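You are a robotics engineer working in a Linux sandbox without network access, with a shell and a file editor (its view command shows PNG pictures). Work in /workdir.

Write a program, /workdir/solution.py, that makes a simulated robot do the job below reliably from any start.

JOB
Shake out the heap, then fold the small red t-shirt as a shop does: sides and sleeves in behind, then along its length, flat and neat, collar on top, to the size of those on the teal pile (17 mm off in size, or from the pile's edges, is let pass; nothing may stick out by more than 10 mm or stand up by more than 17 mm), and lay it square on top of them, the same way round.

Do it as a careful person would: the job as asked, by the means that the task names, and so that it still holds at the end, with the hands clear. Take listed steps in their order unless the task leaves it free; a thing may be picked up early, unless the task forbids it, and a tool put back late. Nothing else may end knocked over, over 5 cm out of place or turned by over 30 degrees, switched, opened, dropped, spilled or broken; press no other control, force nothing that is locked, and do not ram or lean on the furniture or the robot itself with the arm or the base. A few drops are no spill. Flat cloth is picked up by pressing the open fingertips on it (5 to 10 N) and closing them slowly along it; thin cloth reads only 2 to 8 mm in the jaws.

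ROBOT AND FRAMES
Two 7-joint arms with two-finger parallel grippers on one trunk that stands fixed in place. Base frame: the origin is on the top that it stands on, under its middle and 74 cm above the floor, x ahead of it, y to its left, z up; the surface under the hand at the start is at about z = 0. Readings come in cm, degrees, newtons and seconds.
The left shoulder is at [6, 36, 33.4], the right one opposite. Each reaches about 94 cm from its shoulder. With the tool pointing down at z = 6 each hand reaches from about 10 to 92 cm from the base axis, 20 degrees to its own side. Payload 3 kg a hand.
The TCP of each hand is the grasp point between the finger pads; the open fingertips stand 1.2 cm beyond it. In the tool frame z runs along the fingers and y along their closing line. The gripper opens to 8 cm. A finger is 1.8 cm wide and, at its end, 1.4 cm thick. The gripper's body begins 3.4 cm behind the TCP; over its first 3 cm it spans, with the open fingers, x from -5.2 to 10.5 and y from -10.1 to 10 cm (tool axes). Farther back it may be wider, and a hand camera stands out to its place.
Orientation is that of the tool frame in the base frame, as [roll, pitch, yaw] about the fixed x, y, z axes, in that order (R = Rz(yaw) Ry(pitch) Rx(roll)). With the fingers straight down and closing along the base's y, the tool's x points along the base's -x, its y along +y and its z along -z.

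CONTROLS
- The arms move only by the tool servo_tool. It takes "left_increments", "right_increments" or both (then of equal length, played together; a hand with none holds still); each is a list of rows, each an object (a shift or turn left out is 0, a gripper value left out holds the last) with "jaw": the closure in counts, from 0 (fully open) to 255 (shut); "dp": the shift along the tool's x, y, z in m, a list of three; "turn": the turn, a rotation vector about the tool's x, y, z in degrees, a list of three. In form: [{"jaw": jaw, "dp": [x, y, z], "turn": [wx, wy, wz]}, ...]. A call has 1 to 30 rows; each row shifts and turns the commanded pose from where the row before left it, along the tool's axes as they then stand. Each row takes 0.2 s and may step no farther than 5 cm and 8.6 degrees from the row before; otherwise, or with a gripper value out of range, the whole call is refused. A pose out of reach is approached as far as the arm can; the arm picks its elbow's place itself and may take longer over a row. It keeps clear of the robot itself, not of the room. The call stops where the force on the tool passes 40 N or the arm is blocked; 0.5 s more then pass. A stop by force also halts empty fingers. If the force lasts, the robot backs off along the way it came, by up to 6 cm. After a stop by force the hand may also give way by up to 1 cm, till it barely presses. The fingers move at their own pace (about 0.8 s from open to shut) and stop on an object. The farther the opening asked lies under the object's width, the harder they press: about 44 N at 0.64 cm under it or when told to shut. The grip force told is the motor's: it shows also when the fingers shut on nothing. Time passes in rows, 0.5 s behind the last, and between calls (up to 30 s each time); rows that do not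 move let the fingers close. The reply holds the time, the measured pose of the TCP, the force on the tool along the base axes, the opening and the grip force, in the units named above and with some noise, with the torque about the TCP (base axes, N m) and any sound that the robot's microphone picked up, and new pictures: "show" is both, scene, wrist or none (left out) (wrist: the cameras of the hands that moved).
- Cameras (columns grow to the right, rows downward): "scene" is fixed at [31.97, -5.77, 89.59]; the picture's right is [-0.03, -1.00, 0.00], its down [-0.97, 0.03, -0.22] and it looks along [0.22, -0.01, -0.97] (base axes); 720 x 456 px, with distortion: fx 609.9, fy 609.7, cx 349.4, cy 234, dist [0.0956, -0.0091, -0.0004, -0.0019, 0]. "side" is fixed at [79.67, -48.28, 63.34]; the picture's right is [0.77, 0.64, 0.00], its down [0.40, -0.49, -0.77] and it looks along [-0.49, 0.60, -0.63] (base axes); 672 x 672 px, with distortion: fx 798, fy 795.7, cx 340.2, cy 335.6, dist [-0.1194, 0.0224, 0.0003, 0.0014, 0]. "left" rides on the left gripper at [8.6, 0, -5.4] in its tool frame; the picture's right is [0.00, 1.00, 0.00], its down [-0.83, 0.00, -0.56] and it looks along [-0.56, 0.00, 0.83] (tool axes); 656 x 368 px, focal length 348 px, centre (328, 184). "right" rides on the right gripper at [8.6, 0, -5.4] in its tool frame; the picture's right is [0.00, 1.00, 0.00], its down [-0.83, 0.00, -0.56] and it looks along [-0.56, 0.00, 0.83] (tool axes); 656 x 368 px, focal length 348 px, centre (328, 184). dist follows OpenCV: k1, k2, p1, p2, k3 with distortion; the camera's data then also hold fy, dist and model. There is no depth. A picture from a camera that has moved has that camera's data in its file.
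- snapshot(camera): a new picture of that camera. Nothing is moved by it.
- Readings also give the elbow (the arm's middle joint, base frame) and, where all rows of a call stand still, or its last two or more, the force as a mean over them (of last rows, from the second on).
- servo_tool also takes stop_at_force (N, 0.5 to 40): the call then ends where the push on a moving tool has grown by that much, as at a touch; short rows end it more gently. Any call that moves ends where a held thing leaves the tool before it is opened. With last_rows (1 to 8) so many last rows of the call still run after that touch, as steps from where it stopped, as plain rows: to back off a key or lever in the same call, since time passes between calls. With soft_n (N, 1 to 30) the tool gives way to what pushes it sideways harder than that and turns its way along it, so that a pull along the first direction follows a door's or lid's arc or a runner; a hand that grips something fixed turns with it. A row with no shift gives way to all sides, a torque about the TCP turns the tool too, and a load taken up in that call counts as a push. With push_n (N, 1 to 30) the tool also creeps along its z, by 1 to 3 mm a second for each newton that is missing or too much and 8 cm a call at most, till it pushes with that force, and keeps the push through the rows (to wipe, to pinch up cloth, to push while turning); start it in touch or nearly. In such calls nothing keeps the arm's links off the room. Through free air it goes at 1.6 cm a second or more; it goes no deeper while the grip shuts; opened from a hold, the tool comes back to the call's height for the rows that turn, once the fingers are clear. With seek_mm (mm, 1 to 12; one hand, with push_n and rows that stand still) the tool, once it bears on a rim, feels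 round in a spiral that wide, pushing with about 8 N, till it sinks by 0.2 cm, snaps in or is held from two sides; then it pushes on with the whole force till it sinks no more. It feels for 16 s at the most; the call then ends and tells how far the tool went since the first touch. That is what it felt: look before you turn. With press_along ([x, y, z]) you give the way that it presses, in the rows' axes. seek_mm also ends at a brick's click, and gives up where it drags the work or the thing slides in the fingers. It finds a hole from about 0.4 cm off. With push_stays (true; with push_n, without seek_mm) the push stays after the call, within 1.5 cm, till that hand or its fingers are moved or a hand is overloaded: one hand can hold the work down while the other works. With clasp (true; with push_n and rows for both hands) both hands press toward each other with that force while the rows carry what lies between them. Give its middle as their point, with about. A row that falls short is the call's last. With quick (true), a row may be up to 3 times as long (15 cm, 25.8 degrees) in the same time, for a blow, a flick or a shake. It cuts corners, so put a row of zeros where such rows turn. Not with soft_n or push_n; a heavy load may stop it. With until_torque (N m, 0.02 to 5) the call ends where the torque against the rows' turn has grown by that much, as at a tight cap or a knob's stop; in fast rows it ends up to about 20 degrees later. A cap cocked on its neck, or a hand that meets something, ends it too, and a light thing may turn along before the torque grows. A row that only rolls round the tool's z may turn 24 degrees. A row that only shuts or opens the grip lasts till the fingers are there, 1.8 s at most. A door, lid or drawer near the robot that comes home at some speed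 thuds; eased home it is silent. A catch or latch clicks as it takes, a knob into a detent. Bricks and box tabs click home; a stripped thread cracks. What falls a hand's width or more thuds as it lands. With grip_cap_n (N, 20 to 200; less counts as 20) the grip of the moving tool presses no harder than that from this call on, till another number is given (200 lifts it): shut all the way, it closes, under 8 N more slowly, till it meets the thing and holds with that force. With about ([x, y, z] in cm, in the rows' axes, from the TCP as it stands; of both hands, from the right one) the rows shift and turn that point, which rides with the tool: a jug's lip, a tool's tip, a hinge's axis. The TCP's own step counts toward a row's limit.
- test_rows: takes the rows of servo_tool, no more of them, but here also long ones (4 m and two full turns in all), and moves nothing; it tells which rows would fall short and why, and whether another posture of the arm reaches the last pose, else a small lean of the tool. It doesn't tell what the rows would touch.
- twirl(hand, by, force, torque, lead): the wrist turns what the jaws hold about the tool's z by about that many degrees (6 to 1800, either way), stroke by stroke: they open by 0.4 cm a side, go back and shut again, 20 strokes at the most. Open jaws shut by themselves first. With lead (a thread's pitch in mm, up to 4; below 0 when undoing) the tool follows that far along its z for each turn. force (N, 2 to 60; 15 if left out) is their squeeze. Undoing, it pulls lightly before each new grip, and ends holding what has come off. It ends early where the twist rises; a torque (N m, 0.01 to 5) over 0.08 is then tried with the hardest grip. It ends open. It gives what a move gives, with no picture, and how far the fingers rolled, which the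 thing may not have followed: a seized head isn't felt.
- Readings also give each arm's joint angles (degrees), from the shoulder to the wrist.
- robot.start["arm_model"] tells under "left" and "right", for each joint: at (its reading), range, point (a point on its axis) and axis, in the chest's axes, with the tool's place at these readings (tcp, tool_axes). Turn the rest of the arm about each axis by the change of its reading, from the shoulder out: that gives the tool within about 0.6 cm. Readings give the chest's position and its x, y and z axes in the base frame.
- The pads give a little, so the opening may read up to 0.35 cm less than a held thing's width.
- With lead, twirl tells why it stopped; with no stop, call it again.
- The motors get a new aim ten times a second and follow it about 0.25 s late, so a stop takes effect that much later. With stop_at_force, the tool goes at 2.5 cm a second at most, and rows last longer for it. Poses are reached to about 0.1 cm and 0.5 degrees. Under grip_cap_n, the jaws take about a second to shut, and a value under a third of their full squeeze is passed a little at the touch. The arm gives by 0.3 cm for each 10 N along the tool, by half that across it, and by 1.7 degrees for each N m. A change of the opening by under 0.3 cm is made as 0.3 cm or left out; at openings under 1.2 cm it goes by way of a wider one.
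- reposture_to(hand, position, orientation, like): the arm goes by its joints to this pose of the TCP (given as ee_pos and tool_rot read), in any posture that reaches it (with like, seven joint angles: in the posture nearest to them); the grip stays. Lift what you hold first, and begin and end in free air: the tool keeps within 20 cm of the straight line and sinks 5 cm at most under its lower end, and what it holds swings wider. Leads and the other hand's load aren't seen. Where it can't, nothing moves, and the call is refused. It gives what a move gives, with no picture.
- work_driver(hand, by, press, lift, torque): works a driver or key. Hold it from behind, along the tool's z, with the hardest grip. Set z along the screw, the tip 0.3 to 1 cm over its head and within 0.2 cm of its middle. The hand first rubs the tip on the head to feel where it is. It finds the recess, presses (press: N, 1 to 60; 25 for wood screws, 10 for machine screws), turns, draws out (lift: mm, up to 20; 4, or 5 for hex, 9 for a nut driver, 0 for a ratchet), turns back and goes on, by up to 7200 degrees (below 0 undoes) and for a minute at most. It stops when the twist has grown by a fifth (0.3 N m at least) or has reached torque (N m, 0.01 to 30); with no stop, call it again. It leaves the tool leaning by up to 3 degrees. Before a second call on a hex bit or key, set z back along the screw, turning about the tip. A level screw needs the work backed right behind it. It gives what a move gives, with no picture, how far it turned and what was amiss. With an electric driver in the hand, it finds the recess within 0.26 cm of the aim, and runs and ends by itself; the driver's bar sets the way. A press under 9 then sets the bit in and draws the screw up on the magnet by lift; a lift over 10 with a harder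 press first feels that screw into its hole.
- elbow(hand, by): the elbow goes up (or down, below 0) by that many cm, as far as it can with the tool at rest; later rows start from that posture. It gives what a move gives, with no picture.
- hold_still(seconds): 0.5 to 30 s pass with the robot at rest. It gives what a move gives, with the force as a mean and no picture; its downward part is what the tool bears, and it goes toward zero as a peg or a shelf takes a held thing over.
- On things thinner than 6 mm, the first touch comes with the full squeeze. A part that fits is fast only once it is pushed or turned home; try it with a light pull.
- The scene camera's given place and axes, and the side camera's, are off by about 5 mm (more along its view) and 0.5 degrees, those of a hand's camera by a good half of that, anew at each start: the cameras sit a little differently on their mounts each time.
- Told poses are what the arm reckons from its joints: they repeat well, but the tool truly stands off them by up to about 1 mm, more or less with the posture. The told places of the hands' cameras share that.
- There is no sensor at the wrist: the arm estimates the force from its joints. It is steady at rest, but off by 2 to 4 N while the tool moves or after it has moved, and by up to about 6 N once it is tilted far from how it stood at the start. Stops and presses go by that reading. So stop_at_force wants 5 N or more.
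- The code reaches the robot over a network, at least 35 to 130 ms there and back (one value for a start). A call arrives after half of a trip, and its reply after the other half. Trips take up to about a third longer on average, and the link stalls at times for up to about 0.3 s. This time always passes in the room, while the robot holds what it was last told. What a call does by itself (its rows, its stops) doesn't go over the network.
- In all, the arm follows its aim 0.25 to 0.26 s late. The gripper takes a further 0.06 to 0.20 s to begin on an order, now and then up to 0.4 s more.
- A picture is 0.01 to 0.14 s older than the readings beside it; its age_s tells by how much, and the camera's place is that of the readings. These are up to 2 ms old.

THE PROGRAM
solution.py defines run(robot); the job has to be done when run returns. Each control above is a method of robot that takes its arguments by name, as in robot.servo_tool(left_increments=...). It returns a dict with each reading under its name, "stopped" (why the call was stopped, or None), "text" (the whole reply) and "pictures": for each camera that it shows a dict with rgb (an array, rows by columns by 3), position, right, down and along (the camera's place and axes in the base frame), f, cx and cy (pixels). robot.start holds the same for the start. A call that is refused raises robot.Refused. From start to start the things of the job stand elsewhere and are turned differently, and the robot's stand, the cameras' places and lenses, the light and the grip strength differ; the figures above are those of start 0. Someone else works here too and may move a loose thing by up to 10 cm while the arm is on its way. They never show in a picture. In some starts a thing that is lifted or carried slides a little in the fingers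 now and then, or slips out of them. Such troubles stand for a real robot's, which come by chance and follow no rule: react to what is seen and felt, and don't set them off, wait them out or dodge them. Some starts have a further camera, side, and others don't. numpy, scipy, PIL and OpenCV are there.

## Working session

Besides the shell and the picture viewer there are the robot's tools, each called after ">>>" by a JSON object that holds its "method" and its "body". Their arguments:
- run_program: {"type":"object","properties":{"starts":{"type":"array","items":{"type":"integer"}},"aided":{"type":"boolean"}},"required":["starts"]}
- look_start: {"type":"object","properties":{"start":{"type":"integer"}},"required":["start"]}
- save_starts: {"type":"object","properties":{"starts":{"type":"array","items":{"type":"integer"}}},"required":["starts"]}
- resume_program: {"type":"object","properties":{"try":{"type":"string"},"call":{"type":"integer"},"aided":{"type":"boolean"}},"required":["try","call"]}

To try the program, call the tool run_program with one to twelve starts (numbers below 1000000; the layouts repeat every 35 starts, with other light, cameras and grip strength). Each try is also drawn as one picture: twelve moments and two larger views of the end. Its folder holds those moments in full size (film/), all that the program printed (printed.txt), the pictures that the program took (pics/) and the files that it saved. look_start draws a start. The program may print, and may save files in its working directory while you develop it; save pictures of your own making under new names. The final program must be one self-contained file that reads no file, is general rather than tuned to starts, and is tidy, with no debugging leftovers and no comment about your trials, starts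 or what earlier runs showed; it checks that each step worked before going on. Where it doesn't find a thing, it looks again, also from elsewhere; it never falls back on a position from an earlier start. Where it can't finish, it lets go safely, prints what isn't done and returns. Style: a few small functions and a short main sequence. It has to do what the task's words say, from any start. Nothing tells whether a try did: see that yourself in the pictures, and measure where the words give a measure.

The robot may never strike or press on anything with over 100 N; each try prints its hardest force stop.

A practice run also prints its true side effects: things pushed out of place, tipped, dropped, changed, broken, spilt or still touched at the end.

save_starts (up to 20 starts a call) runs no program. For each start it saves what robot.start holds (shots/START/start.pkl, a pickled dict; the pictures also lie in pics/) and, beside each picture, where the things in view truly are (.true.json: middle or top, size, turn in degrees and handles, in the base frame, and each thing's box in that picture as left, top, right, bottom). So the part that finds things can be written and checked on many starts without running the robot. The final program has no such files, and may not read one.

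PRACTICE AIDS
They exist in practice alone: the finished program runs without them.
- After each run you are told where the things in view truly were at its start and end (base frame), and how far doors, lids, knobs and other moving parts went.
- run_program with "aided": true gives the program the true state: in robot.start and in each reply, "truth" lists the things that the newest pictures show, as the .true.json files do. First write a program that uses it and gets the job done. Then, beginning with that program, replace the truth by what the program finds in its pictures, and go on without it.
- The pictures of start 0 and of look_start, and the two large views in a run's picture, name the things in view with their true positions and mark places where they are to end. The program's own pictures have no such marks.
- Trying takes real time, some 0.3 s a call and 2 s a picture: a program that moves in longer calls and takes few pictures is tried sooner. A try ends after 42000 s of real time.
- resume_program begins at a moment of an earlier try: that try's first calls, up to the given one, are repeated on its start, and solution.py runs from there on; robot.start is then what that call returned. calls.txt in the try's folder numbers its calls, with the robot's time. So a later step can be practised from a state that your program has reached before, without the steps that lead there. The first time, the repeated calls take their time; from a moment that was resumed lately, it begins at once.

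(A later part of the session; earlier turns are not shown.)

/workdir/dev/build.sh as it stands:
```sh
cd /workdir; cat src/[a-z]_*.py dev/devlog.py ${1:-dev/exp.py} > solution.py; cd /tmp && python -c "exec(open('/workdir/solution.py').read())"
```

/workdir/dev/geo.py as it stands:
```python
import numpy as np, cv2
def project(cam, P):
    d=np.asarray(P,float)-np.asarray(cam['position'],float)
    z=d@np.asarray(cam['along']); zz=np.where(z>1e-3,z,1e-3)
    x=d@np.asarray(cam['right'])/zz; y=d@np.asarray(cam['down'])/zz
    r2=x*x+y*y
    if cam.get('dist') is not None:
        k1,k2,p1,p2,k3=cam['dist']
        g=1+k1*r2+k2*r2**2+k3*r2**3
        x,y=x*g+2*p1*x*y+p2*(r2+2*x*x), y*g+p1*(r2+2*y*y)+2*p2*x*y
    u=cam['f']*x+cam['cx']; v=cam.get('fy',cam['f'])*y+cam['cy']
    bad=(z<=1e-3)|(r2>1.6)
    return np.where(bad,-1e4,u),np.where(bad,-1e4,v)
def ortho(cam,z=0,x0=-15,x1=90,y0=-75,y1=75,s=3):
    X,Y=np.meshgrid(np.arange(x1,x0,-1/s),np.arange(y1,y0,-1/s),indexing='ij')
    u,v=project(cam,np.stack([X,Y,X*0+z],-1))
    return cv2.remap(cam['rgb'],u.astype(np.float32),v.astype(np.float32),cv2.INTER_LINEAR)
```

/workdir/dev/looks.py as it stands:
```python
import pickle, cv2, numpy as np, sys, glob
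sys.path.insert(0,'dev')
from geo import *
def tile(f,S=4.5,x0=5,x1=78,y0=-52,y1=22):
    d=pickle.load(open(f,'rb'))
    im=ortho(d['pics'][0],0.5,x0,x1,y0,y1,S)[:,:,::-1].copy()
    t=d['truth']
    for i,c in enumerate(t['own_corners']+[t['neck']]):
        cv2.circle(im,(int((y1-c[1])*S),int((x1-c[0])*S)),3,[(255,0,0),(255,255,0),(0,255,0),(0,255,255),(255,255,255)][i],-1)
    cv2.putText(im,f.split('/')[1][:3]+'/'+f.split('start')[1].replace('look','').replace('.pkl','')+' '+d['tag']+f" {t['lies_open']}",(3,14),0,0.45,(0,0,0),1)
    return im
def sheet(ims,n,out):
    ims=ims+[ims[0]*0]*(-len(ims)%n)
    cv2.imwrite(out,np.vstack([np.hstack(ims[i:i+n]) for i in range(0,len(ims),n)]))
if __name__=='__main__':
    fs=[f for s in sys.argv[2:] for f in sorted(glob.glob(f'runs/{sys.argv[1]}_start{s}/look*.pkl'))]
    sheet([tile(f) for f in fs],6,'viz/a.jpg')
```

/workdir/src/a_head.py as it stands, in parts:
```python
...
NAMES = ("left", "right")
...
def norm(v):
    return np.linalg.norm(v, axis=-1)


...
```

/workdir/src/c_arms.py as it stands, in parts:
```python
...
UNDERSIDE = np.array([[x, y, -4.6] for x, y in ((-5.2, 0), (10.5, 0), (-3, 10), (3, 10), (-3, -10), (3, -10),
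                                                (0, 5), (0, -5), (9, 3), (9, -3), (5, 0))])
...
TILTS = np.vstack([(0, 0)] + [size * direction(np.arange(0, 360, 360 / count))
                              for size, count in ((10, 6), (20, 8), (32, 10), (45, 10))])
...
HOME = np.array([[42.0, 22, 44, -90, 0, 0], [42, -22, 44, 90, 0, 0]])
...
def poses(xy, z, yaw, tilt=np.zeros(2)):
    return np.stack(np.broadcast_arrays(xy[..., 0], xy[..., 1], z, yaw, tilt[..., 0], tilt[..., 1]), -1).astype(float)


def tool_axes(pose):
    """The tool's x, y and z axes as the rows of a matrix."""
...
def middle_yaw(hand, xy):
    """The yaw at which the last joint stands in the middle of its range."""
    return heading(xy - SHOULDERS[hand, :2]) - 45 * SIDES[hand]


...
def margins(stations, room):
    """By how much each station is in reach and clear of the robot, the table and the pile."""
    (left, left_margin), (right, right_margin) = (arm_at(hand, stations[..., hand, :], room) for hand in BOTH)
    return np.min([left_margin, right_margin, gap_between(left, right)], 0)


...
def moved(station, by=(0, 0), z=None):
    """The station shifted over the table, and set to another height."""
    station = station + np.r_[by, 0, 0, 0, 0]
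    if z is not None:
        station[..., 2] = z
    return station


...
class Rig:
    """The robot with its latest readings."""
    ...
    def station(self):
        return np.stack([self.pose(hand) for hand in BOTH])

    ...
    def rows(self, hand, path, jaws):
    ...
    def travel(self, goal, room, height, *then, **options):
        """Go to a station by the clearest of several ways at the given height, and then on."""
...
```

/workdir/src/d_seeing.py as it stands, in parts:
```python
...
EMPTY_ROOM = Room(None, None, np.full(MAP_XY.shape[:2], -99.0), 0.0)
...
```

View /workdir/viz/a.jpg

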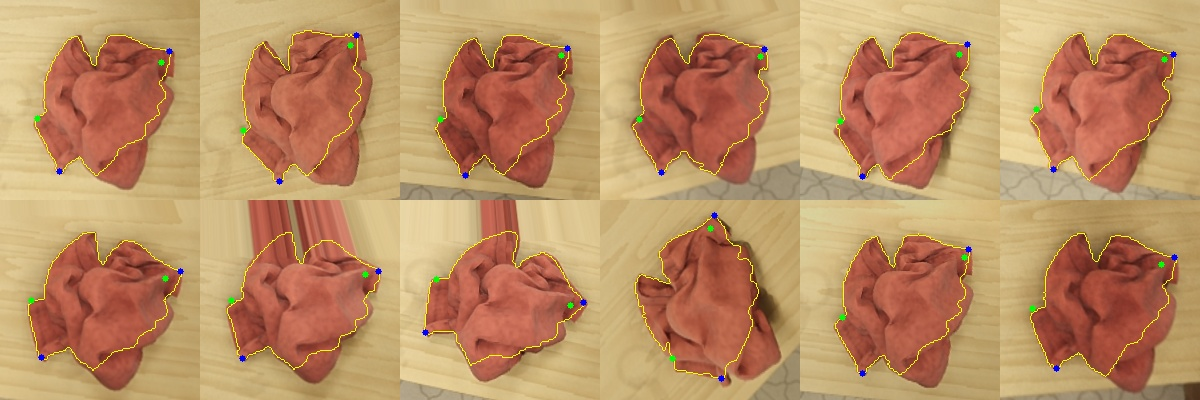

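>>> {"method": "run_program", "body": {"starts": [0,1,2,3,5,12,15,16,20,28,29,34], "aided": true}}

```text
start 0: the program did not end by itself; ended at 25 s after 16 calls; force stops 0; side effects: none; picture: runs/010_start0/film.png
truly, at the start (base frame, cm): small red t-shirt middle [55.9, -9.7, 3.1], its own corners (two of the hem, then the upper outer ends) [[59.1, -8.6, 0.8], [56.6, -7.9, 0.1], [50.1, -1.1, 0.1], [58.6, -19.7, 0.2]], the middle of its top edge [51.5, -11.4, 0.2], 21% lying open; folded teal t-shirt middle [54.7, 26.7, 3.6], turned 68.0 degrees; folded teal t-shirt middle [53.8, 26.4, 1.5], turned 65.0 degrees; t-shirt tray middle [54.1, 26.5, 0.5], turned 66.0 degrees
truly, at the end (base frame, cm): small red t-shirt middle [55.9, -9.7, 3.1], its own corners (two of the hem, then the upper outer ends) [[59.1, -8.6, 0.8], [56.6, -7.9, 0.1], [50.1, -1.1, 0.1], [58.6, -19.7, 0.2]], the middle of its top edge [51.5, -11.4, 0.2], 21% lying open; folded teal t-shirt middle [54.7, 26.7, 3.6], turned 68.0 degrees; folded teal t-shirt middle [53.8, 26.4, 1.5], turned 65.0 degrees; t-shirt tray middle [54.1, 26.5, 0.5], turned 66.0 degrees

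start 1: the program ran to its end; ended at 90 s after 36 calls; force stops 1, the hardest at 54 N; side effects: none; picture: runs/010_start1/film.png
truly, at the start (base frame, cm): small red t-shirt middle [56.5, -6.6, 3.1], its own corners (two of the hem, then the upper outer ends) [[59.4, -4.7, 0.8], [56.7, -4.7, 0.1], [48.8, 0.4, 0.1], [61.6, -15.6, 0.2]], the middle of its top edge [52.7, -9.3, 0.2], 21% lying open; folded teal t-shirt middle [48.5, 34.9, 3.6], turned 112.0 degrees; folded teal t-shirt middle [47.7, 33.6, 1.5], turned 110.0 degrees; t-shirt tray middle [48.2, 34.3, 0.5], turned 111.0 degrees
truly, at the end (base frame, cm): small red t-shirt middle [35.0, -18.6, 0.6], its own corners (two of the hem, then the upper outer ends) [[55.0, -27.6, 0.2], [43.5, 0.9, 0.2], [23.8, -1.5, 0.1], [40.4, -42.4, 0.3]], the middle of its top edge [41.0, -16.7, 0.2], 61% lying open
None 25 0.21 2.89; TROUBLE 36 a move was cut short: out of reach

start 2: the program ran to its end; ended at 93 s after 35 calls; force stops 1, the hardest at 46 N; side effects: none; picture: runs/010_start2/film.png
truly, at the start (base frame, cm): small red t-shirt middle [53.0, -3.0, 3.1], its own corners (two of the hem, then the upper outer ends) [[56.1, -1.7, 0.8], [53.5, -1.1, 0.1], [46.7, 5.3, 0.1], [56.3, -12.8, 0.2]], the middle of its top edge [48.7, -5.0, 0.2], 22% lying open; folded teal t-shirt middle [54.5, 29.7, 3.6], turned 87.0 degrees; folded teal t-shirt middle [53.3, 29.2, 1.5], turned 84.0 degrees; t-shirt tray middle [53.9, 29.3, 0.5], turned 86.0 degrees
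truly, at the end (base frame, cm): small red t-shirt middle [32.1, -18.9, 0.7], its own corners (two of the hem, then the upper outer ends) [[52.7, -14.1, 1.4], [28.0, 0.9, 1.0], [14.2, -11.2, 0.7], [49.9, -35.5, 1.1]], the middle of its top edge [36.4, -14.2, 0.2], 61% lying open
None 25 0.22 2.77; TROUBLE 35 a move was cut short: out of reach

start 3: the program did not end by itself; ended at 26 s after 16 calls; force stops 1, the hardest at 40 N; side effects: none; picture: runs/010_start3/film.png
truly, at the start (base frame, cm): small red t-shirt middle [52.9, 5.7, 3.1], its own corners (two of the hem, then the upper outer ends) [[56.0, 7.0, 0.8], [53.4, 7.6, 0.1], [46.6, 14.0, 0.1], [56.1, -4.1, 0.2]], the middle of its top edge [48.6, 3.8, 0.2], 22% lying open; folded teal t-shirt middle [37.0, 48.9, 3.6], turned 99.0 degrees; folded teal t-shirt middle [36.0, 48.9, 1.5], turned 96.0 degrees; t-shirt tray middle [36.6, 48.4, 0.5], turned 98.0 degrees
truly, at the end (base frame, cm): small red t-shirt middle [52.9, 5.7, 3.1], its own corners (two of the hem, then the upper outer ends) [[56.0, 7.0, 0.8], [53.4, 7.6, 0.1], [46.6, 14.0, 0.1], [56.1, -4.1, 0.2]], the middle of its top edge [48.6, 3.8, 0.2], 22% lying open; folded teal t-shirt middle [37.0, 49.0, 3.6], turned 99.0 degrees; folded teal t-shirt middle [36.0, 48.9, 1.5], turned 97.0 degrees; t-shirt tray middle [36.6, 48.4, 0.5], turned 98.0 degrees

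start 5: the program did not end by itself; ended at 28 s after 16 calls; force stops 1, the hardest at 40 N; side effects: none; picture: runs/010_start5/film.png
truly, at the start (base frame, cm): small red t-shirt middle [55.0, -20.3, 3.1], its own corners (two of the hem, then the upper outer ends) [[58.1, -18.9, 0.8], [55.5, -18.5, 0.1], [48.5, -12.3, 0.1], [58.6, -30.1, 0.2]], the middle of its top edge [50.8, -22.4, 0.2], 21% lying open; folded teal t-shirt middle [60.7, 16.0, 3.6], turned 78.0 degrees; folded teal t-shirt middle [59.6, 15.8, 1.5], turned 76.0 degrees; t-shirt tray middle [60.1, 15.7, 0.5], turned 77.0 degrees
truly, at the end (base frame, cm): small red t-shirt middle [55.0, -20.3, 3.1], its own corners (two of the hem, then the upper outer ends) [[58.1, -18.9, 0.8], [55.5, -18.5, 0.1], [48.5, -12.3, 0.1], [58.6, -30.1, 0.2]], the middle of its top edge [50.8, -22.4, 0.2], 21% lying open; folded teal t-shirt middle [60.7, 16.0, 3.6], turned 78.0 degrees; folded teal t-shirt middle [59.6, 15.8, 1.5], turned 76.0 degrees; t-shirt tray middle [60.1, 15.7, 0.5], turned 77.0 degrees

start 12: the program ran to its end; ended at 78 s after 33 calls; force stops 1, the hardest at 45 N; side effects: child tee is still touched; picture: runs/010_start12/film.png
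truly, at the start (base frame, cm): small red t-shirt middle [56.6, 4.5, 3.1], its own corners (two of the hem, then the upper outer ends) [[59.8, 5.3, 0.8], [57.3, 6.3, 0.1], [51.6, 13.7, 0.1], [58.2, -5.7, 0.2]], the middle of its top edge [52.0, 3.3, 0.2], 21% lying open; folded teal t-shirt middle [50.5, 39.4, 3.6], turned 108.0 degrees; folded teal t-shirt middle [49.5, 38.1, 1.5], turned 105.0 degrees; t-shirt tray middle [50.1, 38.8, 0.5], turned 106.0 degrees
truly, at the end (base frame, cm): small red t-shirt middle [21.7, -35.4, 24.2], its own corners (two of the hem, then the upper outer ends) [[29.4, -47.6, 7.6], [13.0, -24.3, 8.2], [10.4, -17.8, 31.9], [35.6, -54.0, 24.5]], the middle of its top edge [20.4, -36.4, 18.6], 14% lying open
None 25 0.21 2.78; TROUBLE 33 a move was cut short: out of reach

start 15: the program did not end by itself; ended at 26 s after 16 calls; force stops 1, the hardest at 69 N; side effects: none; picture: runs/010_start15/film.png
truly, at the start (base frame, cm): small red t-shirt middle [47.1, 1.6, 3.1], its own corners (two of the hem, then the upper outer ends) [[49.6, 3.9, 0.8], [46.9, 3.5, 0.1], [38.3, 7.1, 0.1], [53.6, -6.5, 0.2]], the middle of its top edge [43.7, -1.8, 0.2], 22% lying open; folded teal t-shirt middle [47.5, 37.5, 3.6], turned 90.0 degrees; folded teal t-shirt middle [46.5, 37.5, 1.5], turned 87.0 degrees; t-shirt tray middle [46.9, 37.1, 0.5], turned 89.0 degrees
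truly, at the end (base frame, cm): small red t-shirt middle [47.1, 1.6, 3.1], its own corners (two of the hem, then the upper outer ends) [[49.6, 3.9, 0.8], [46.9, 3.5, 0.1], [38.3, 7.1, 0.1], [53.6, -6.5, 0.2]], the middle of its top edge [43.7, -1.8, 0.2], 22% lying open; folded teal t-shirt middle [47.6, 37.6, 3.6], turned 90.0 degrees; folded teal t-shirt middle [46.5, 37.5, 1.5], turned 87.0 degrees; t-shirt tray middle [47.0, 37.1, 0.5], turned 89.0 degrees

start 16: the program ran to its end; ended at 13 s after 10 calls; force stops 0; side effects: none; picture: runs/010_start16/film.png
truly, at the start (base frame, cm): small red t-shirt middle [61.8, -2.3, 3.1], its own corners (two of the hem, then the upper outer ends) [[62.7, 0.9, 0.8], [60.7, -0.8, 0.1], [51.4, -2.3, 0.1], [71.6, -5.8, 0.2]], the middle of its top edge [60.8, -6.9, 0.2], 21% lying open; folded teal t-shirt middle [31.4, 15.9, 3.6], turned 131.0 degrees; folded teal t-shirt middle [30.5, 15.4, 1.5], turned 128.0 degrees; t-shirt tray middle [31.3, 15.2, 0.5], turned 130.0 degrees
truly, at the end (base frame, cm): small red t-shirt middle [61.8, -2.3, 3.1], its own corners (two of the hem, then the upper outer ends) [[62.7, 0.9, 0.8], [60.7, -0.8, 0.1], [51.4, -2.3, 0.1], [71.6, -5.8, 0.2]], the middle of its top edge [60.8, -6.9, 0.2], 21% lying open; folded teal t-shirt middle [31.4, 15.9, 3.6], turned 131.0 degrees; folded teal t-shirt middle [30.5, 15.4, 1.5], turned 128.0 degrees; t-shirt tray middle [31.3, 15.2, 0.5], turned 130.0 degrees
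TROUBLE 10 a move was cut short: stopped in row 23 (left hand): the arm was blocked (forearm on something outside); the commanded pose is now the measured one

start 20: the program ran to its end; ended at 88 s after 35 calls; force stops 0; side effects: none; picture: runs/010_start20/film.png
truly, at the start (base frame, cm): small red t-shirt middle [47.5, -5.2, 3.1], its own corners (two of the hem, then the upper outer ends) [[50.8, -6.0, 0.8], [49.1, -4.0, 0.1], [47.6, 5.3, 0.1], [44.1, -14.9, 0.2]], the middle of its top edge [42.9, -4.1, 0.2], 21% lying open; folded teal t-shirt middle [53.1, 28.4, 3.6], turned 64.0 degrees; folded teal t-shirt middle [52.2, 28.8, 1.5], turned 62.0 degrees; t-shirt tray middle [52.5, 28.2, 0.5], turned 63.0 degrees
truly, at the end (base frame, cm): small red t-shirt middle [33.3, -18.1, 0.6], its own corners (two of the hem, then the upper outer ends) [[54.8, -10.8, 0.2], [26.5, 3.4, 0.6], [11.5, -14.2, 0.7], [52.5, -31.9, 0.4]], the middle of its top edge [35.7, -11.8, 0.2], 64% lying open
None 25 0.21 2.83; TROUBLE 35 a move was cut short: out of reach

start 28: the program did not end by itself; ended at 26 s after 16 calls; force stops 0; side effects: none; picture: runs/010_start28/film.png
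truly, at the start (base frame, cm): small red t-shirt middle [59.1, -11.7, 3.1], its own corners (two of the hem, then the upper outer ends) [[61.4, -9.2, 0.8], [58.8, -9.8, 0.1], [49.9, -6.7, 0.1], [66.1, -19.3, 0.2]], the middle of its top edge [56.0, -15.2, 0.2], 21% lying open; folded teal t-shirt middle [49.7, 34.3, 3.6], turned 93.0 degrees; folded teal t-shirt middle [48.6, 34.5, 1.5], turned 90.0 degrees; t-shirt tray middle [49.2, 33.8, 0.5], turned 91.0 degrees
truly, at the end (base frame, cm): small red t-shirt middle [59.1, -11.7, 3.1], its own corners (two of the hem, then the upper outer ends) [[61.4, -9.2, 0.8], [58.8, -9.8, 0.1], [49.9, -6.7, 0.1], [66.1, -19.3, 0.2]], the middle of its top edge [56.0, -15.2, 0.2], 21% lying open; folded teal t-shirt middle [49.7, 34.3, 3.6], turned 93.0 degrees; folded teal t-shirt middle [48.6, 34.5, 1.5], turned 90.0 degrees; t-shirt tray middle [49.2, 33.8, 0.5], turned 91.0 degrees

start 29: the program did not end by itself; ended at 28 s after 16 calls; force stops 1, the hardest at 64 N; side effects: none; picture: runs/010_start29/film.png
truly, at the start (base frame, cm): small red t-shirt middle [52.5, 1.4, 3.1], its own corners (two of the hem, then the upper outer ends) [[55.8, 2.3, 0.8], [53.2, 3.2, 0.1], [47.3, 10.4, 0.1], [54.6, -8.8, 0.2]], the middle of its top edge [48.0, -0.1, 0.2], 22% lying open; folded teal t-shirt middle [45.9, 43.0, 3.6], turned 108.0 degrees; folded teal t-shirt middle [45.0, 41.7, 1.5], turned 106.0 degrees; t-shirt tray middle [45.5, 42.4, 0.5], turned 107.0 degrees
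truly, at the end (base frame, cm): small red t-shirt middle [52.5, 1.4, 3.1], its own corners (two of the hem, then the upper outer ends) [[55.8, 2.3, 0.8], [53.2, 3.2, 0.1], [47.3, 10.4, 0.1], [54.6, -8.8, 0.2]], the middle of its top edge [48.0, -0.1, 0.2], 22% lying open; folded teal t-shirt middle [45.9, 43.0, 3.6], turned 108.0 degrees; folded teal t-shirt middle [45.0, 41.6, 1.5], turned 106.0 degrees; t-shirt tray middle [45.6, 42.4, 0.5], turned 107.0 degrees

start 34: the program did not end by itself; ended at 27 s after 16 calls; force stops 1, the hardest at 61 N; side effects: none; picture: runs/010_start34/film.png
truly, at the start (base frame, cm): small red t-shirt middle [50.6, 2.8, 3.1], its own corners (two of the hem, then the upper outer ends) [[53.9, 3.4, 0.8], [51.5, 4.5, 0.1], [46.2, 12.2, 0.1], [51.6, -7.5, 0.2]], the middle of its top edge [46.0, 1.8, 0.2], 22% lying open; folded teal t-shirt middle [43.0, 48.4, 3.6], turned 74.0 degrees; folded teal t-shirt middle [42.1, 47.8, 1.5], turned 71.0 degrees; t-shirt tray middle [42.4, 48.1, 0.5], turned 73.0 degrees
truly, at the end (base frame, cm): small red t-shirt middle [50.6, 2.8, 3.1], its own corners (two of the hem, then the upper outer ends) [[53.9, 3.4, 0.8], [51.5, 4.5, 0.1], [46.2, 12.2, 0.1], [51.6, -7.5, 0.2]], the middle of its top edge [46.0, 1.8, 0.2], 22% lying open; folded teal t-shirt middle [43.1, 48.5, 3.6], turned 74.0 degrees; folded teal t-shirt middle [42.2, 47.9, 1.5], turned 71.0 degrees; t-shirt tray middle [42.5, 48.2, 0.5], turned 73.0 degrees
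```

```bash
cd /workdir; cat runs/010_start0/printed.txt | tail -5; free -m; nproc; cut -c1-250 runs/010_start2/log.txt | sed -n '4,60p'; for s in 15 16 29; do sed -n '4,9p' runs/010_start$s/log.txt | cut -c1-300; done
```

```text
               total        used        free      shared  buff/cache   available
Mem:            3984         349        3175          13         679        3635
Swap:              0           0           0
2
#10 real 3 clk 11.6 l [54.4, 29.1, 14.0, -53.1, 0.1, -0.1] F[0.7, 2.2, -0.4] g0.0 r [34.0, -52.1, 44.0, 45.1, 0.1, 0.1] F[0.7, 0.8, 1.4] g0.0 None [] 16
#11 real 4 clk 16.8 l [54.4, 29.1, 4.3, -53.0, 0.0, 0.0] F[0.4, 0.7, 5.0] g0.0 r [34.0, -52.0, 44.0, 45.1, -0.0, 0.1] F[0.6, 0.5, 1.5] g0.0 stopped in row 23 (left hand): the force on the tool passed  ['stop_at_force'] 30
#12 real 3 clk 18.7 l [54.5, 29.1, 13.9, -53.0, -0.1, 0.1] F[-0.7, 0.9, 0.6] g7.98 r [34.0, -52.1, 44.1, 45.0, -0.1, 0.1] F[0.2, -0.2, 1.0] g7.98 None [] 3
#13 real 2 clk 22.5 l [62.4, 36.5, 39.3, -137.7, 0.7, 0.5] F[0.7, 0.3, -1.3] g7.98 r [34.0, -51.9, 44.1, 45.0, -0.1, 0.1] F[0.8, -1.4, 0.6] g7.98 None [] 16
#15 real 3 clk 28.6 l [46.4, 21.6, 39.2, 42.5, -0.3, -0.8] F[3.0, 3.2, 1.3] g7.98 r [34.1, -52.0, 44.0, 45.0, -0.1, 0.1] F[-0.4, -0.6, 0.5] g7.98 None [] 27
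PILE 4.31 Box(frame=Frame(origin=array([54.81, 29.56]), angle=np.float64(177.0)), width=np.float64(18.63304382597381), length=np.float64(22.26827012994875))
PLAN 54.13810133934021 (Frame(origin=array([15. , -2.5]), angle=np.float64(-20.0)), np.float64(2.0382472315083255)) (Frame(origin=array([42.5,  7.5]), angle=np.float64(-100.0)), np.float64(1.9711766104046775)) (Frame(origin=array([45.,  5.]), angle=n
#17 real 10 clk 49.6 l [42.0, 20.0, 47.0, -0.2, -0.1, 0.1] F[0.3, 0.6, 0.7] g7.98 r [42.0, -20.0, 46.9, 0.0, -0.1, -0.2] F[0.8, -1.1, 2.8] g7.98 None [] 8
#20 real 1 clk 51.9 l [41.9, 20.0, 47.0, 0.1, -23.0, 0.2] F[1.2, 0.4, 0.5] g7.98 r [41.9, -19.9, 47.0, 0.1, -22.6, -0.0] F[-0.8, -0.3, 1.5] g7.98 None [] 4
#23 real 1 clk 53.4 l [42.0, 19.9, 47.0, 0.0, -45.0, -0.1] F[4.0, 1.9, -1.1] g7.98 r [42.1, -20.1, 47.1, 0.0, -45.1, -0.0] F[-2.8, -0.2, 2.3] g7.98 None [] 4
LOOK 0 survey None call 25 {'name': 'small red t-shirt', 'centre': [53.0, -3.0, 3.1], 'corners': [[44.0, -8.4, 0.1], [63.2, -10.1, 1.9], [61.7, -0.3, 7.4], [45.3, 7.1, 0.2]], 'top_z': 10.1, 'own_corners': [[56.1, -1.7, 0.8], [53.5, -1.1, 0.1], [46.7,
HEM Frame(origin=array([55.34, -1.4 ]), angle=np.float64(-128.82349161640536)) 24.260981717682935 2.7717157778166674
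#26 real 4 clk 60.3 l [46.9, 5.1, 5.0, -38.4, 1.3, -1.0] F[-0.2, 2.3, 0.2] g3.48 r [63.4, -7.9, 5.0, 141.8, -1.3, 1.1] F[-0.5, -0.1, 1.9] g3.54 None [] 30
#27 real 24 clk 63.0 l [46.9, 5.1, 0.9, -38.3, 1.3, -1.1] F[0.0, 2.6, 3.7] g3.48 r [63.6, -8.1, 0.7, 141.8, -1.0, 0.8] F[1.3, 1.7, 0.3] g3.54 stopped in row 11 (left hand): the force on the tool changed ['stop_at_force'] 11
#28 real 111 clk 70.3 l [46.9, 5.0, 0.8, -38.1, 1.1, -1.2] F[0.2, 3.0, 7.2] g0.44 r [63.6, -8.0, 0.4, 141.8, -1.2, 0.8] F[-1.0, -0.6, 7.2] g0.29 None ['push_n'] 7
#29 real 29 clk 72.9 l [40.8, -2.8, 39.8, -38.5, 1.1, -0.5] F[0.9, 0.7, -1.4] g0.44 r [57.2, -15.8, 39.7, 141.6, -1.2, 0.6] F[1.5, -0.3, 0.7] g0.18 None [] 9
#30 real 18 clk 74.8 l [37.0, 0.1, 47.0, -39.8, 1.4, -1.4] F[1.7, 1.6, -2.6] g0.44 r [53.2, -13.4, 47.1, 139.7, -1.3, 1.5] F[0.9, -0.5, 1.7] g0.18 None [] 3
#31 real 47 clk 79.5 l [30.1, 6.0, 47.0, -40.3, 0.6, -0.4] F[-0.1, 0.9, 0.4] g0.44 r [60.1, -19.3, 47.0, 140.0, -0.5, 0.7] F[1.4, 0.3, 1.1] g0.18 stopped in row 21 (right hand): the force on the tool change ['stop_at_force'] 28
#32 real 34 clk 82.8 l [30.4, 5.8, 47.1, -40.3, 0.5, -0.3] F[1.7, -0.1, -0.7] g0.44 r [59.7, -18.9, 47.0, 140.0, -0.5, 0.7] F[-1.6, -0.5, -0.3] g0.18 None ['quick'] 8
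#33 real 52 clk 87.8 l [13.9, -14.2, 0.7, -39.7, 0.1, 0.1] F[1.7, 1.1, 4.3] g0.44 r [43.2, -38.8, 0.6, 139.8, 0.0, 0.0] F[0.6, 0.2, 2.4] g0.18 None [] 22
#34 real 30 clk 90.7 l [12.3, -16.0, 14.6, -39.7, 0.1, -0.1] F[0.4, 1.8, -0.8] g3.54 r [41.7, -40.6, 14.6, 139.9, 0.0, 0.0] F[0.9, -0.1, 1.7] g3.48 None [] 9
HALF 19.218348328653253
#35 real 2 clk 93.1 l [12.3, -16.0, 17.9, -39.7, 0.1, -0.1] F[0.0, 1.5, -1.3] g3.54 r [41.6, -40.6, 19.2, 139.8, -0.1, -0.1] F[0.9, -1.7, 0.0] g3.48 None [] 25
TROUBLE a move was cut short: out of reach
#10 real 3 clk 9.1 l [47.4, 37.5, 13.9, -43.0, -0.2, 0.2] F[1.4, -0.6, -0.9] g0.0 r [33.9, -52.0, 44.0, 45.0, -0.3, -0.3] F[-1.1, 0.4, 0.1] g0.0 None [] 15
#11 real 5 clk 14.2 l [47.6, 37.3, 4.3, -43.0, -0.1, 0.1] F[1.3, 0.0, 1.2] g0.05 r [33.9, -52.0, 44.0, 45.0, -0.3, -0.3] F[-0.9, 0.6, 0.5] g0.0 stopped in row 23 (left hand): the force on the tool passed  ['stop_at_force'] 29
#12 real 2 clk 15.8 l [47.6, 37.4, 13.9, -43.0, 0.1, 0.1] F[1.8, 0.6, -1.2] g8.0 r [33.9, -52.0, 44.0, 45.0, 0.1, -0.1] F[-0.9, -0.1, 0.2] g8.0 None [] 3
#13 real 2 clk 19.8 l [39.9, 29.7, 39.2, 45.0, -0.6, -0.8] F[-0.8, -0.7, -0.5] g8.0 r [34.1, -52.1, 44.1, 45.0, -0.1, 0.4] F[-1.6, -0.4, -0.4] g8.0 None [] 17
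#15 real 4 clk 25.9 l [55.5, 45.0, 39.2, -135.1, 0.5, 0.6] F[-0.2, 1.1, 0.0] g8.0 r [34.0, -51.9, 44.0, 45.0, -0.2, -0.1] F[0.0, -2.6, -0.5] g8.0 None [] 27
PILE 4.250001827704055 Box(frame=Frame(origin=array([47.74, 37.4 ]), angle=np.float64(180.0)), width=np.float64(18.400000000000002), length=np.float64(22.000000000000004))
#10 real 4 clk 13.0 l [34.5, 49.9, 43.9, -42.1, -3.4, -0.4] F[1.6, -0.1, 0.2] g0.0 r [32.3, 13.4, 21.7, 101.9, -2.8, 0.3] F[1.2, 1.8, 0.7] g0.0 stopped in row 23 (left hand): the arm was blocked (forearm  [] 24
TROUBLE a move was cut short: stopped in row 23 (left hand): the arm was blocked (forearm on something outside); the commanded pose is now the measured one
#10 real 3 clk 10.7 l [45.7, 42.4, 14.1, -36.2, -0.3, 0.2] F[3.0, 1.1, 0.3] g0.0 r [34.1, -52.0, 44.0, 45.3, 0.1, -0.1] F[-0.1, 0.4, 0.4] g0.0 None [] 15
#11 real 4 clk 16.0 l [45.7, 42.4, 4.2, -36.2, -0.0, -0.0] F[1.2, 0.8, 4.2] g0.05 r [34.1, -52.0, 44.0, 45.2, 0.0, -0.1] F[-0.9, 0.9, -0.1] g0.0 stopped in row 24 (left hand): the force on the tool passed  ['stop_at_force'] 30
#12 real 2 clk 17.7 l [45.7, 42.3, 13.9, -36.2, 0.1, 0.0] F[0.6, 0.8, -1.0] g8.0 r [34.0, -52.0, 44.0, 45.2, 0.0, -0.1] F[-0.5, -0.3, 0.3] g8.0 None [] 3
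#13 real 2 clk 21.5 l [50.6, 52.1, 39.2, -116.2, 0.3, 0.5] F[2.5, 0.0, 0.6] g8.0 r [34.0, -51.9, 44.0, 44.7, -0.0, -0.1] F[-0.9, -1.8, 0.4] g8.0 None [] 16
#15 real 3 clk 27.4 l [40.8, 32.6, 39.0, 63.6, -0.2, -0.4] F[2.2, 2.7, -0.3] g8.0 r [34.0, -52.1, 44.0, 45.1, 0.1, 0.1] F[0.0, -1.8, -0.3] g8.0 None [] 26
PILE 4.23 Box(frame=Frame(origin=array([46.14, 42.87]), angle=np.float64(200.0)), width=np.float64(18.198134397435915), length=np.float64(21.676848090941366))
```

```bash
cd /workdir; ls runs/010_start16/film; python - <<'E'
import cv2,glob,sys
sys.path.insert(0,'dev')
from looks import sheet
fs=sorted(glob.glob('runs/010_start16/film/*.png'))[-1:]+sorted(glob.glob('runs/010_start2/film/*.png'))[-1:]+['shots/4/pics/000_side.png']
im=cv2.imread('runs/010_start16/film.png'); print(im.shape,[cv2.imread(f).shape for f in fs])
E
tail -3 runs/010_start16/calls.txt | cut -c1-600; tail -1 runs/010_start2/calls.txt | cut -c1-900
```

```text
00_0s.png
01_0s.png
02_5s.png
03_5s.png
04_5s.png
05_5s.png
06_13s.png
07_13s.png
08_13s.png
09_13s.png
10_13s.png
11_13s.png
(1000, 1280, 3) [(400, 640, 3), (400, 640, 3), (672, 672, 3)]
8 6.5 s snapshot
9 6.5 s snapshot
10 13.0 s servo_tool
35 93.1 s servo_tool
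```

View /workdir/runs/010_start16/film.png

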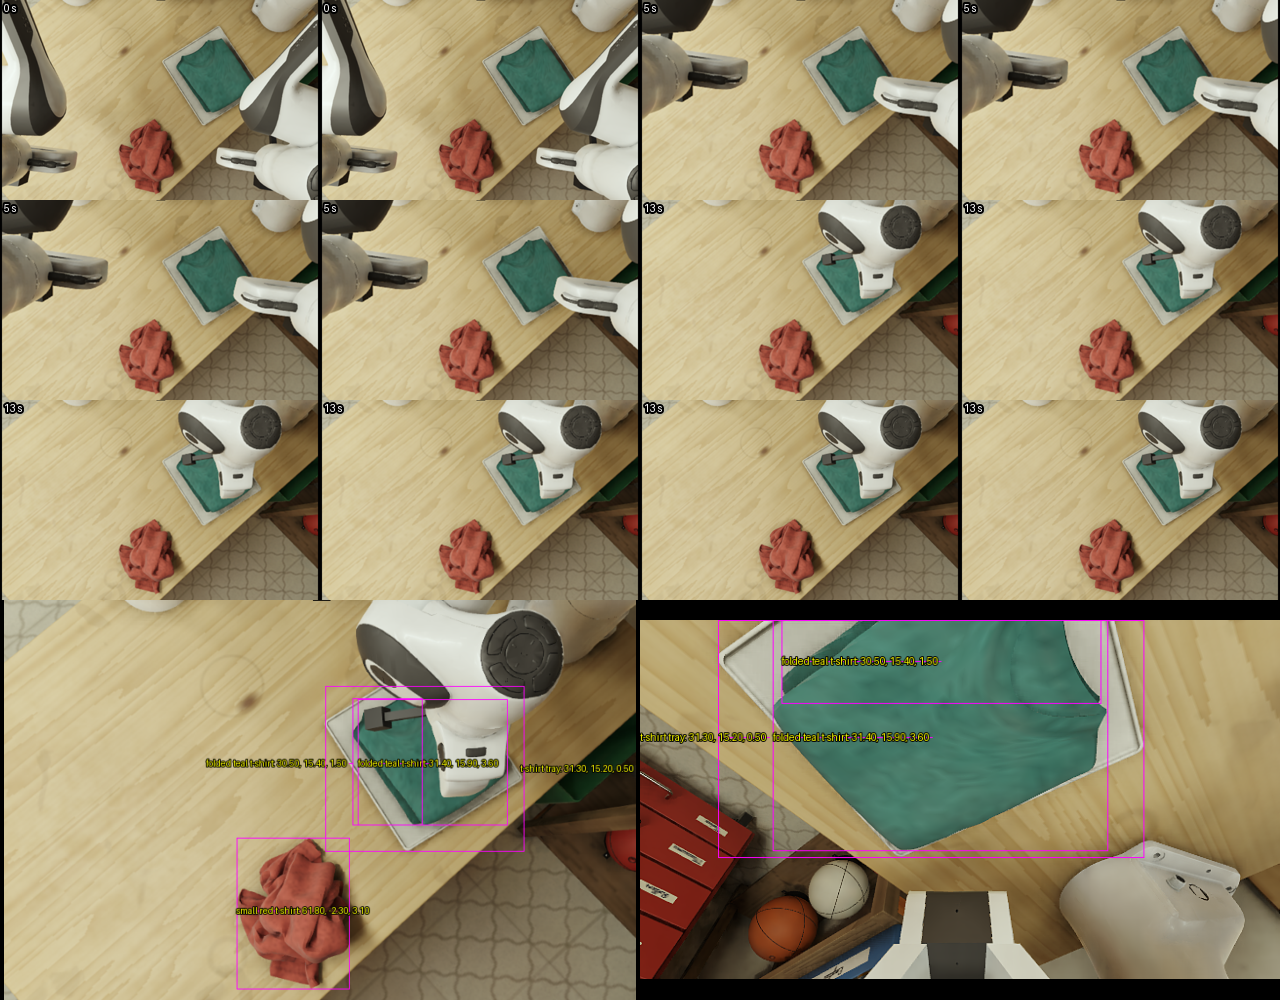

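```bash
cd /workdir; for s in 1 12 20; do tail -6 runs/010_start$s/log.txt | cut -c1-230; done
cat > dev/exp_reach.py <<'E'
def run(robot):
    rig = Rig(robot); rng = np.random.default_rng(int(rig.station().sum() * 100) % 10000); out = []
    base = moved(HOME, z=30)
    for hand in BOTH:
        idle = np.array([[48, 30, 30, -90, 0, 0], [48, -30, 30, 90, 0, 0.]]); st = idle.copy(); st[hand] = base[hand]
        rig.travel(st, EMPTY_ROOM, 30)
        for k in range(110):
            while True:
                xy = rng.uniform((5, -50), (75, 50)); z = rng.choice([0.5, 0.5, 15, 30, 45])
                tilt = TILTS[rng.integers(len(TILTS))] * (rng.random() < 0.6)
                goal = st.copy(); goal[hand] = poses(xy, z, middle_yaw(hand, xy) + rng.uniform(-120, 120), tilt)
                m = margins(goal, EMPTY_ROOM); near = norm(xy) < 28 or k % 2
                if near and -5 < m < 5 and (goal[hand, :3] + UNDERSIDE @ tool_axes(goal[hand]))[:, 2].min() > 1: break
            path = st + np.linspace(0, 1, 9)[1:, None, None] * (goal - st)
            r = robot.test_rows(**{NAMES[hand] + '_increments': rig.rows(hand, path, ())})
            out.append((hand, path, r['text']))
    pickle.dump(out, open('reach.pkl', 'wb'))
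E
sh dev/build.sh dev/exp_reach.py
```

```text
#33 real 47 clk 81.7 l [56.1, 7.0, 47.0, -69.8, 0.1, -0.2] F[-1.4, -1.1, -2.9] g0.37 r [69.9, -31.2, 46.9, 109.9, -0.1, -0.0] F[-1.8, 1.6, 0.7] g0.24 None ['quick'] 8
#34 real 51 clk 86.3 l [22.0, -5.2, 0.7, -70.3, 0.4, 0.0] F[0.9, 0.5, 1.2] g0.37 r [35.6, -43.5, 0.7, 109.9, 0.1, 0.0] F[-0.9, 1.7, -0.2] g0.24 None [] 20
#35 real 22 clk 89.2 l [19.7, -6.0, 6.6, -70.3, 0.2, 0.4] F[-0.2, -0.2, -3.7] g3.5 r [33.5, -44.3, 4.9, 109.9, -0.1, -0.0] F[-1.2, -0.3, 0.1] g3.54 None [] 9
HALF 20.30014560584182
#36 real 1 clk 90.0 l [19.8, -6.0, 10.9, -70.3, 0.1, 0.3] F[-0.2, 0.1, -3.6] g3.5 r [33.5, -44.3, 5.0, 109.9, 0.0, 0.0] F[-1.0, -0.2, 0.0] g3.54 None [] 23
TROUBLE a move was cut short: out of reach
#29 real 29 clk 63.8 l [44.3, 7.8, 39.6, -47.5, 1.2, -1.1] F[-0.5, -0.1, -2.4] g0.39 r [58.6, -8.0, 39.7, 132.3, -1.2, 1.2] F[-1.4, -0.8, 0.7] g0.17 None [] 9
#30 real 22 clk 66.5 l [35.3, -10.1, 46.9, -50.0, 0.8, -0.8] F[-2.0, 0.0, -1.8] g0.39 r [49.1, -26.4, 46.9, 130.4, -0.7, 1.3] F[-1.3, -0.2, 0.5] g0.17 None [] 7
#31 real 57 clk 72.0 l [28.1, -1.6, 47.0, -49.9, 0.4, -0.0] F[2.8, -2.6, -1.0] g0.39 r [56.1, -34.9, 47.0, 130.0, -0.1, 0.2] F[-3.1, 0.9, 0.5] g0.17 stopped in row 25 (left hand): the force on the tool changed ['stop_at_force'] 27
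#32 real 28 clk 74.2 l [28.3, -2.0, 47.1, -50.1, 0.1, -0.1] F[0.0, -1.6, -1.8] g0.39 r [55.8, -34.7, 47.0, 130.0, -0.1, 0.2] F[-2.4, 0.1, 0.5] g0.17 None ['quick'] 8
#33 real 36 clk 77.7 l [8.9, -18.4, 33.0, -50.1, -13.2, -13.5] F[0.9, -1.4, -2.0] g0.39 r [35.7, -51.6, 32.7, 130.0, 0.0, 0.1] F[-2.7, 0.4, -0.4] g0.17 None [] 25
TROUBLE a move was cut short: out of reach
#32 real 40 clk 78.1 l [23.0, 9.2, 47.0, -29.7, 0.2, -0.2] F[2.9, -2.0, 1.6] g0.62 r [59.1, -11.7, 47.0, 149.9, -0.0, 0.4] F[-1.1, 2.7, -0.5] g0.34 None ['quick'] 8
#33 real 66 clk 83.4 l [10.3, -13.3, 0.9, -29.8, -4.4, 8.6] F[2.7, 1.3, 7.7] g0.67 r [46.2, -34.3, 0.6, 149.8, 0.1, 0.0] F[-2.1, 1.6, 0.1] g0.34 None [] 22
#34 real 28 clk 86.7 l [9.1, -15.1, 1.2, -29.9, -4.9, 8.7] F[0.7, 0.0, 1.8] g3.53 r [45.1, -36.3, 2.7, 149.8, 0.2, -0.1] F[0.2, 0.4, -0.2] g3.53 None [] 9
HALF 20.882838907534914
#35 real 5 clk 87.5 l [9.2, -15.0, 4.1, -29.8, -5.0, 8.7] F[-0.7, -0.4, 2.6] g3.53 r [45.0, -36.4, 7.1, 149.7, 0.2, -0.1] F[0.9, 1.5, -0.5] g3.53 None [] 29
TROUBLE a move was cut short: out of reach
```

>>> {"method": "run_program", "body": {"starts": [1,12,29]}}

```text
start 1: the program ran to its end; ended at 34 s after 222 calls; force stops 0; side effects: none; picture: runs/011_start1/film.png
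truly, at the start (base frame, cm): small red t-shirt middle [56.5, -6.6, 3.1], its own corners (two of the hem, then the upper outer ends) [[59.4, -4.7, 0.8], [56.7, -4.7, 0.1], [48.8, 0.4, 0.1], [61.6, -15.6, 0.2]], the middle of its top edge [52.7, -9.3, 0.2], 21% lying open; folded teal t-shirt middle [48.5, 34.9, 3.6], turned 112.0 degrees; folded teal t-shirt middle [47.7, 33.6, 1.5], turned 110.0 degrees; t-shirt tray middle [48.2, 34.3, 0.5], turned 111.0 degrees
truly, at the end (base frame, cm): small red t-shirt middle [56.5, -6.6, 3.1], its own corners (two of the hem, then the upper outer ends) [[59.4, -4.7, 0.8], [56.7, -4.7, 0.1], [48.8, 0.4, 0.1], [61.6, -15.6, 0.2]], the middle of its top edge [52.7, -9.3, 0.2], 21% lying open; folded teal t-shirt middle [48.5, 34.9, 3.6], turned 112.0 degrees; folded teal t-shirt middle [47.7, 33.6, 1.5], turned 110.0 degrees; t-shirt tray middle [48.2, 34.3, 0.5], turned 111.0 degrees

start 12: the program ran to its end; ended at 19 s after 222 calls; force stops 0; side effects: none; picture: runs/011_start12/film.png
truly, at the start (base frame, cm): small red t-shirt middle [56.6, 4.5, 3.1], its own corners (two of the hem, then the upper outer ends) [[59.8, 5.3, 0.8], [57.3, 6.3, 0.1], [51.6, 13.7, 0.1], [58.2, -5.7, 0.2]], the middle of its top edge [52.0, 3.3, 0.2], 21% lying open; folded teal t-shirt middle [50.5, 39.4, 3.6], turned 108.0 degrees; folded teal t-shirt middle [49.5, 38.1, 1.5], turned 105.0 degrees; t-shirt tray middle [50.1, 38.8, 0.5], turned 106.0 degrees
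truly, at the end (base frame, cm): small red t-shirt middle [56.6, 4.5, 3.1], its own corners (two of the hem, then the upper outer ends) [[59.8, 5.3, 0.8], [57.3, 6.3, 0.1], [51.6, 13.7, 0.1], [58.2, -5.7, 0.2]], the middle of its top edge [52.0, 3.3, 0.2], 21% lying open; folded teal t-shirt middle [50.5, 39.4, 3.6], turned 108.0 degrees; folded teal t-shirt middle [49.5, 38.1, 1.5], turned 105.0 degrees; t-shirt tray middle [50.1, 38.8, 0.5], turned 106.0 degrees

start 29: the program ran to its end; ended at 24 s after 222 calls; force stops 0; side effects: none; picture: runs/011_start29/film.png
truly, at the start (base frame, cm): small red t-shirt middle [52.5, 1.4, 3.1], its own corners (two of the hem, then the upper outer ends) [[55.8, 2.3, 0.8], [53.2, 3.2, 0.1], [47.3, 10.4, 0.1], [54.6, -8.8, 0.2]], the middle of its top edge [48.0, -0.1, 0.2], 22% lying open; folded teal t-shirt middle [45.9, 43.0, 3.6], turned 108.0 degrees; folded teal t-shirt middle [45.0, 41.7, 1.5], turned 106.0 degrees; t-shirt tray middle [45.5, 42.4, 0.5], turned 107.0 degrees
truly, at the end (base frame, cm): small red t-shirt middle [52.5, 1.4, 3.1], its own corners (two of the hem, then the upper outer ends) [[55.8, 2.3, 0.8], [53.2, 3.2, 0.1], [47.3, 10.4, 0.1], [54.6, -8.8, 0.2]], the middle of its top edge [48.0, -0.1, 0.2], 22% lying open; folded teal t-shirt middle [45.9, 43.0, 3.6], turned 108.0 degrees; folded teal t-shirt middle [45.0, 41.7, 1.5], turned 106.0 degrees; t-shirt tray middle [45.5, 42.4, 0.5], turned 107.0 degrees
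```

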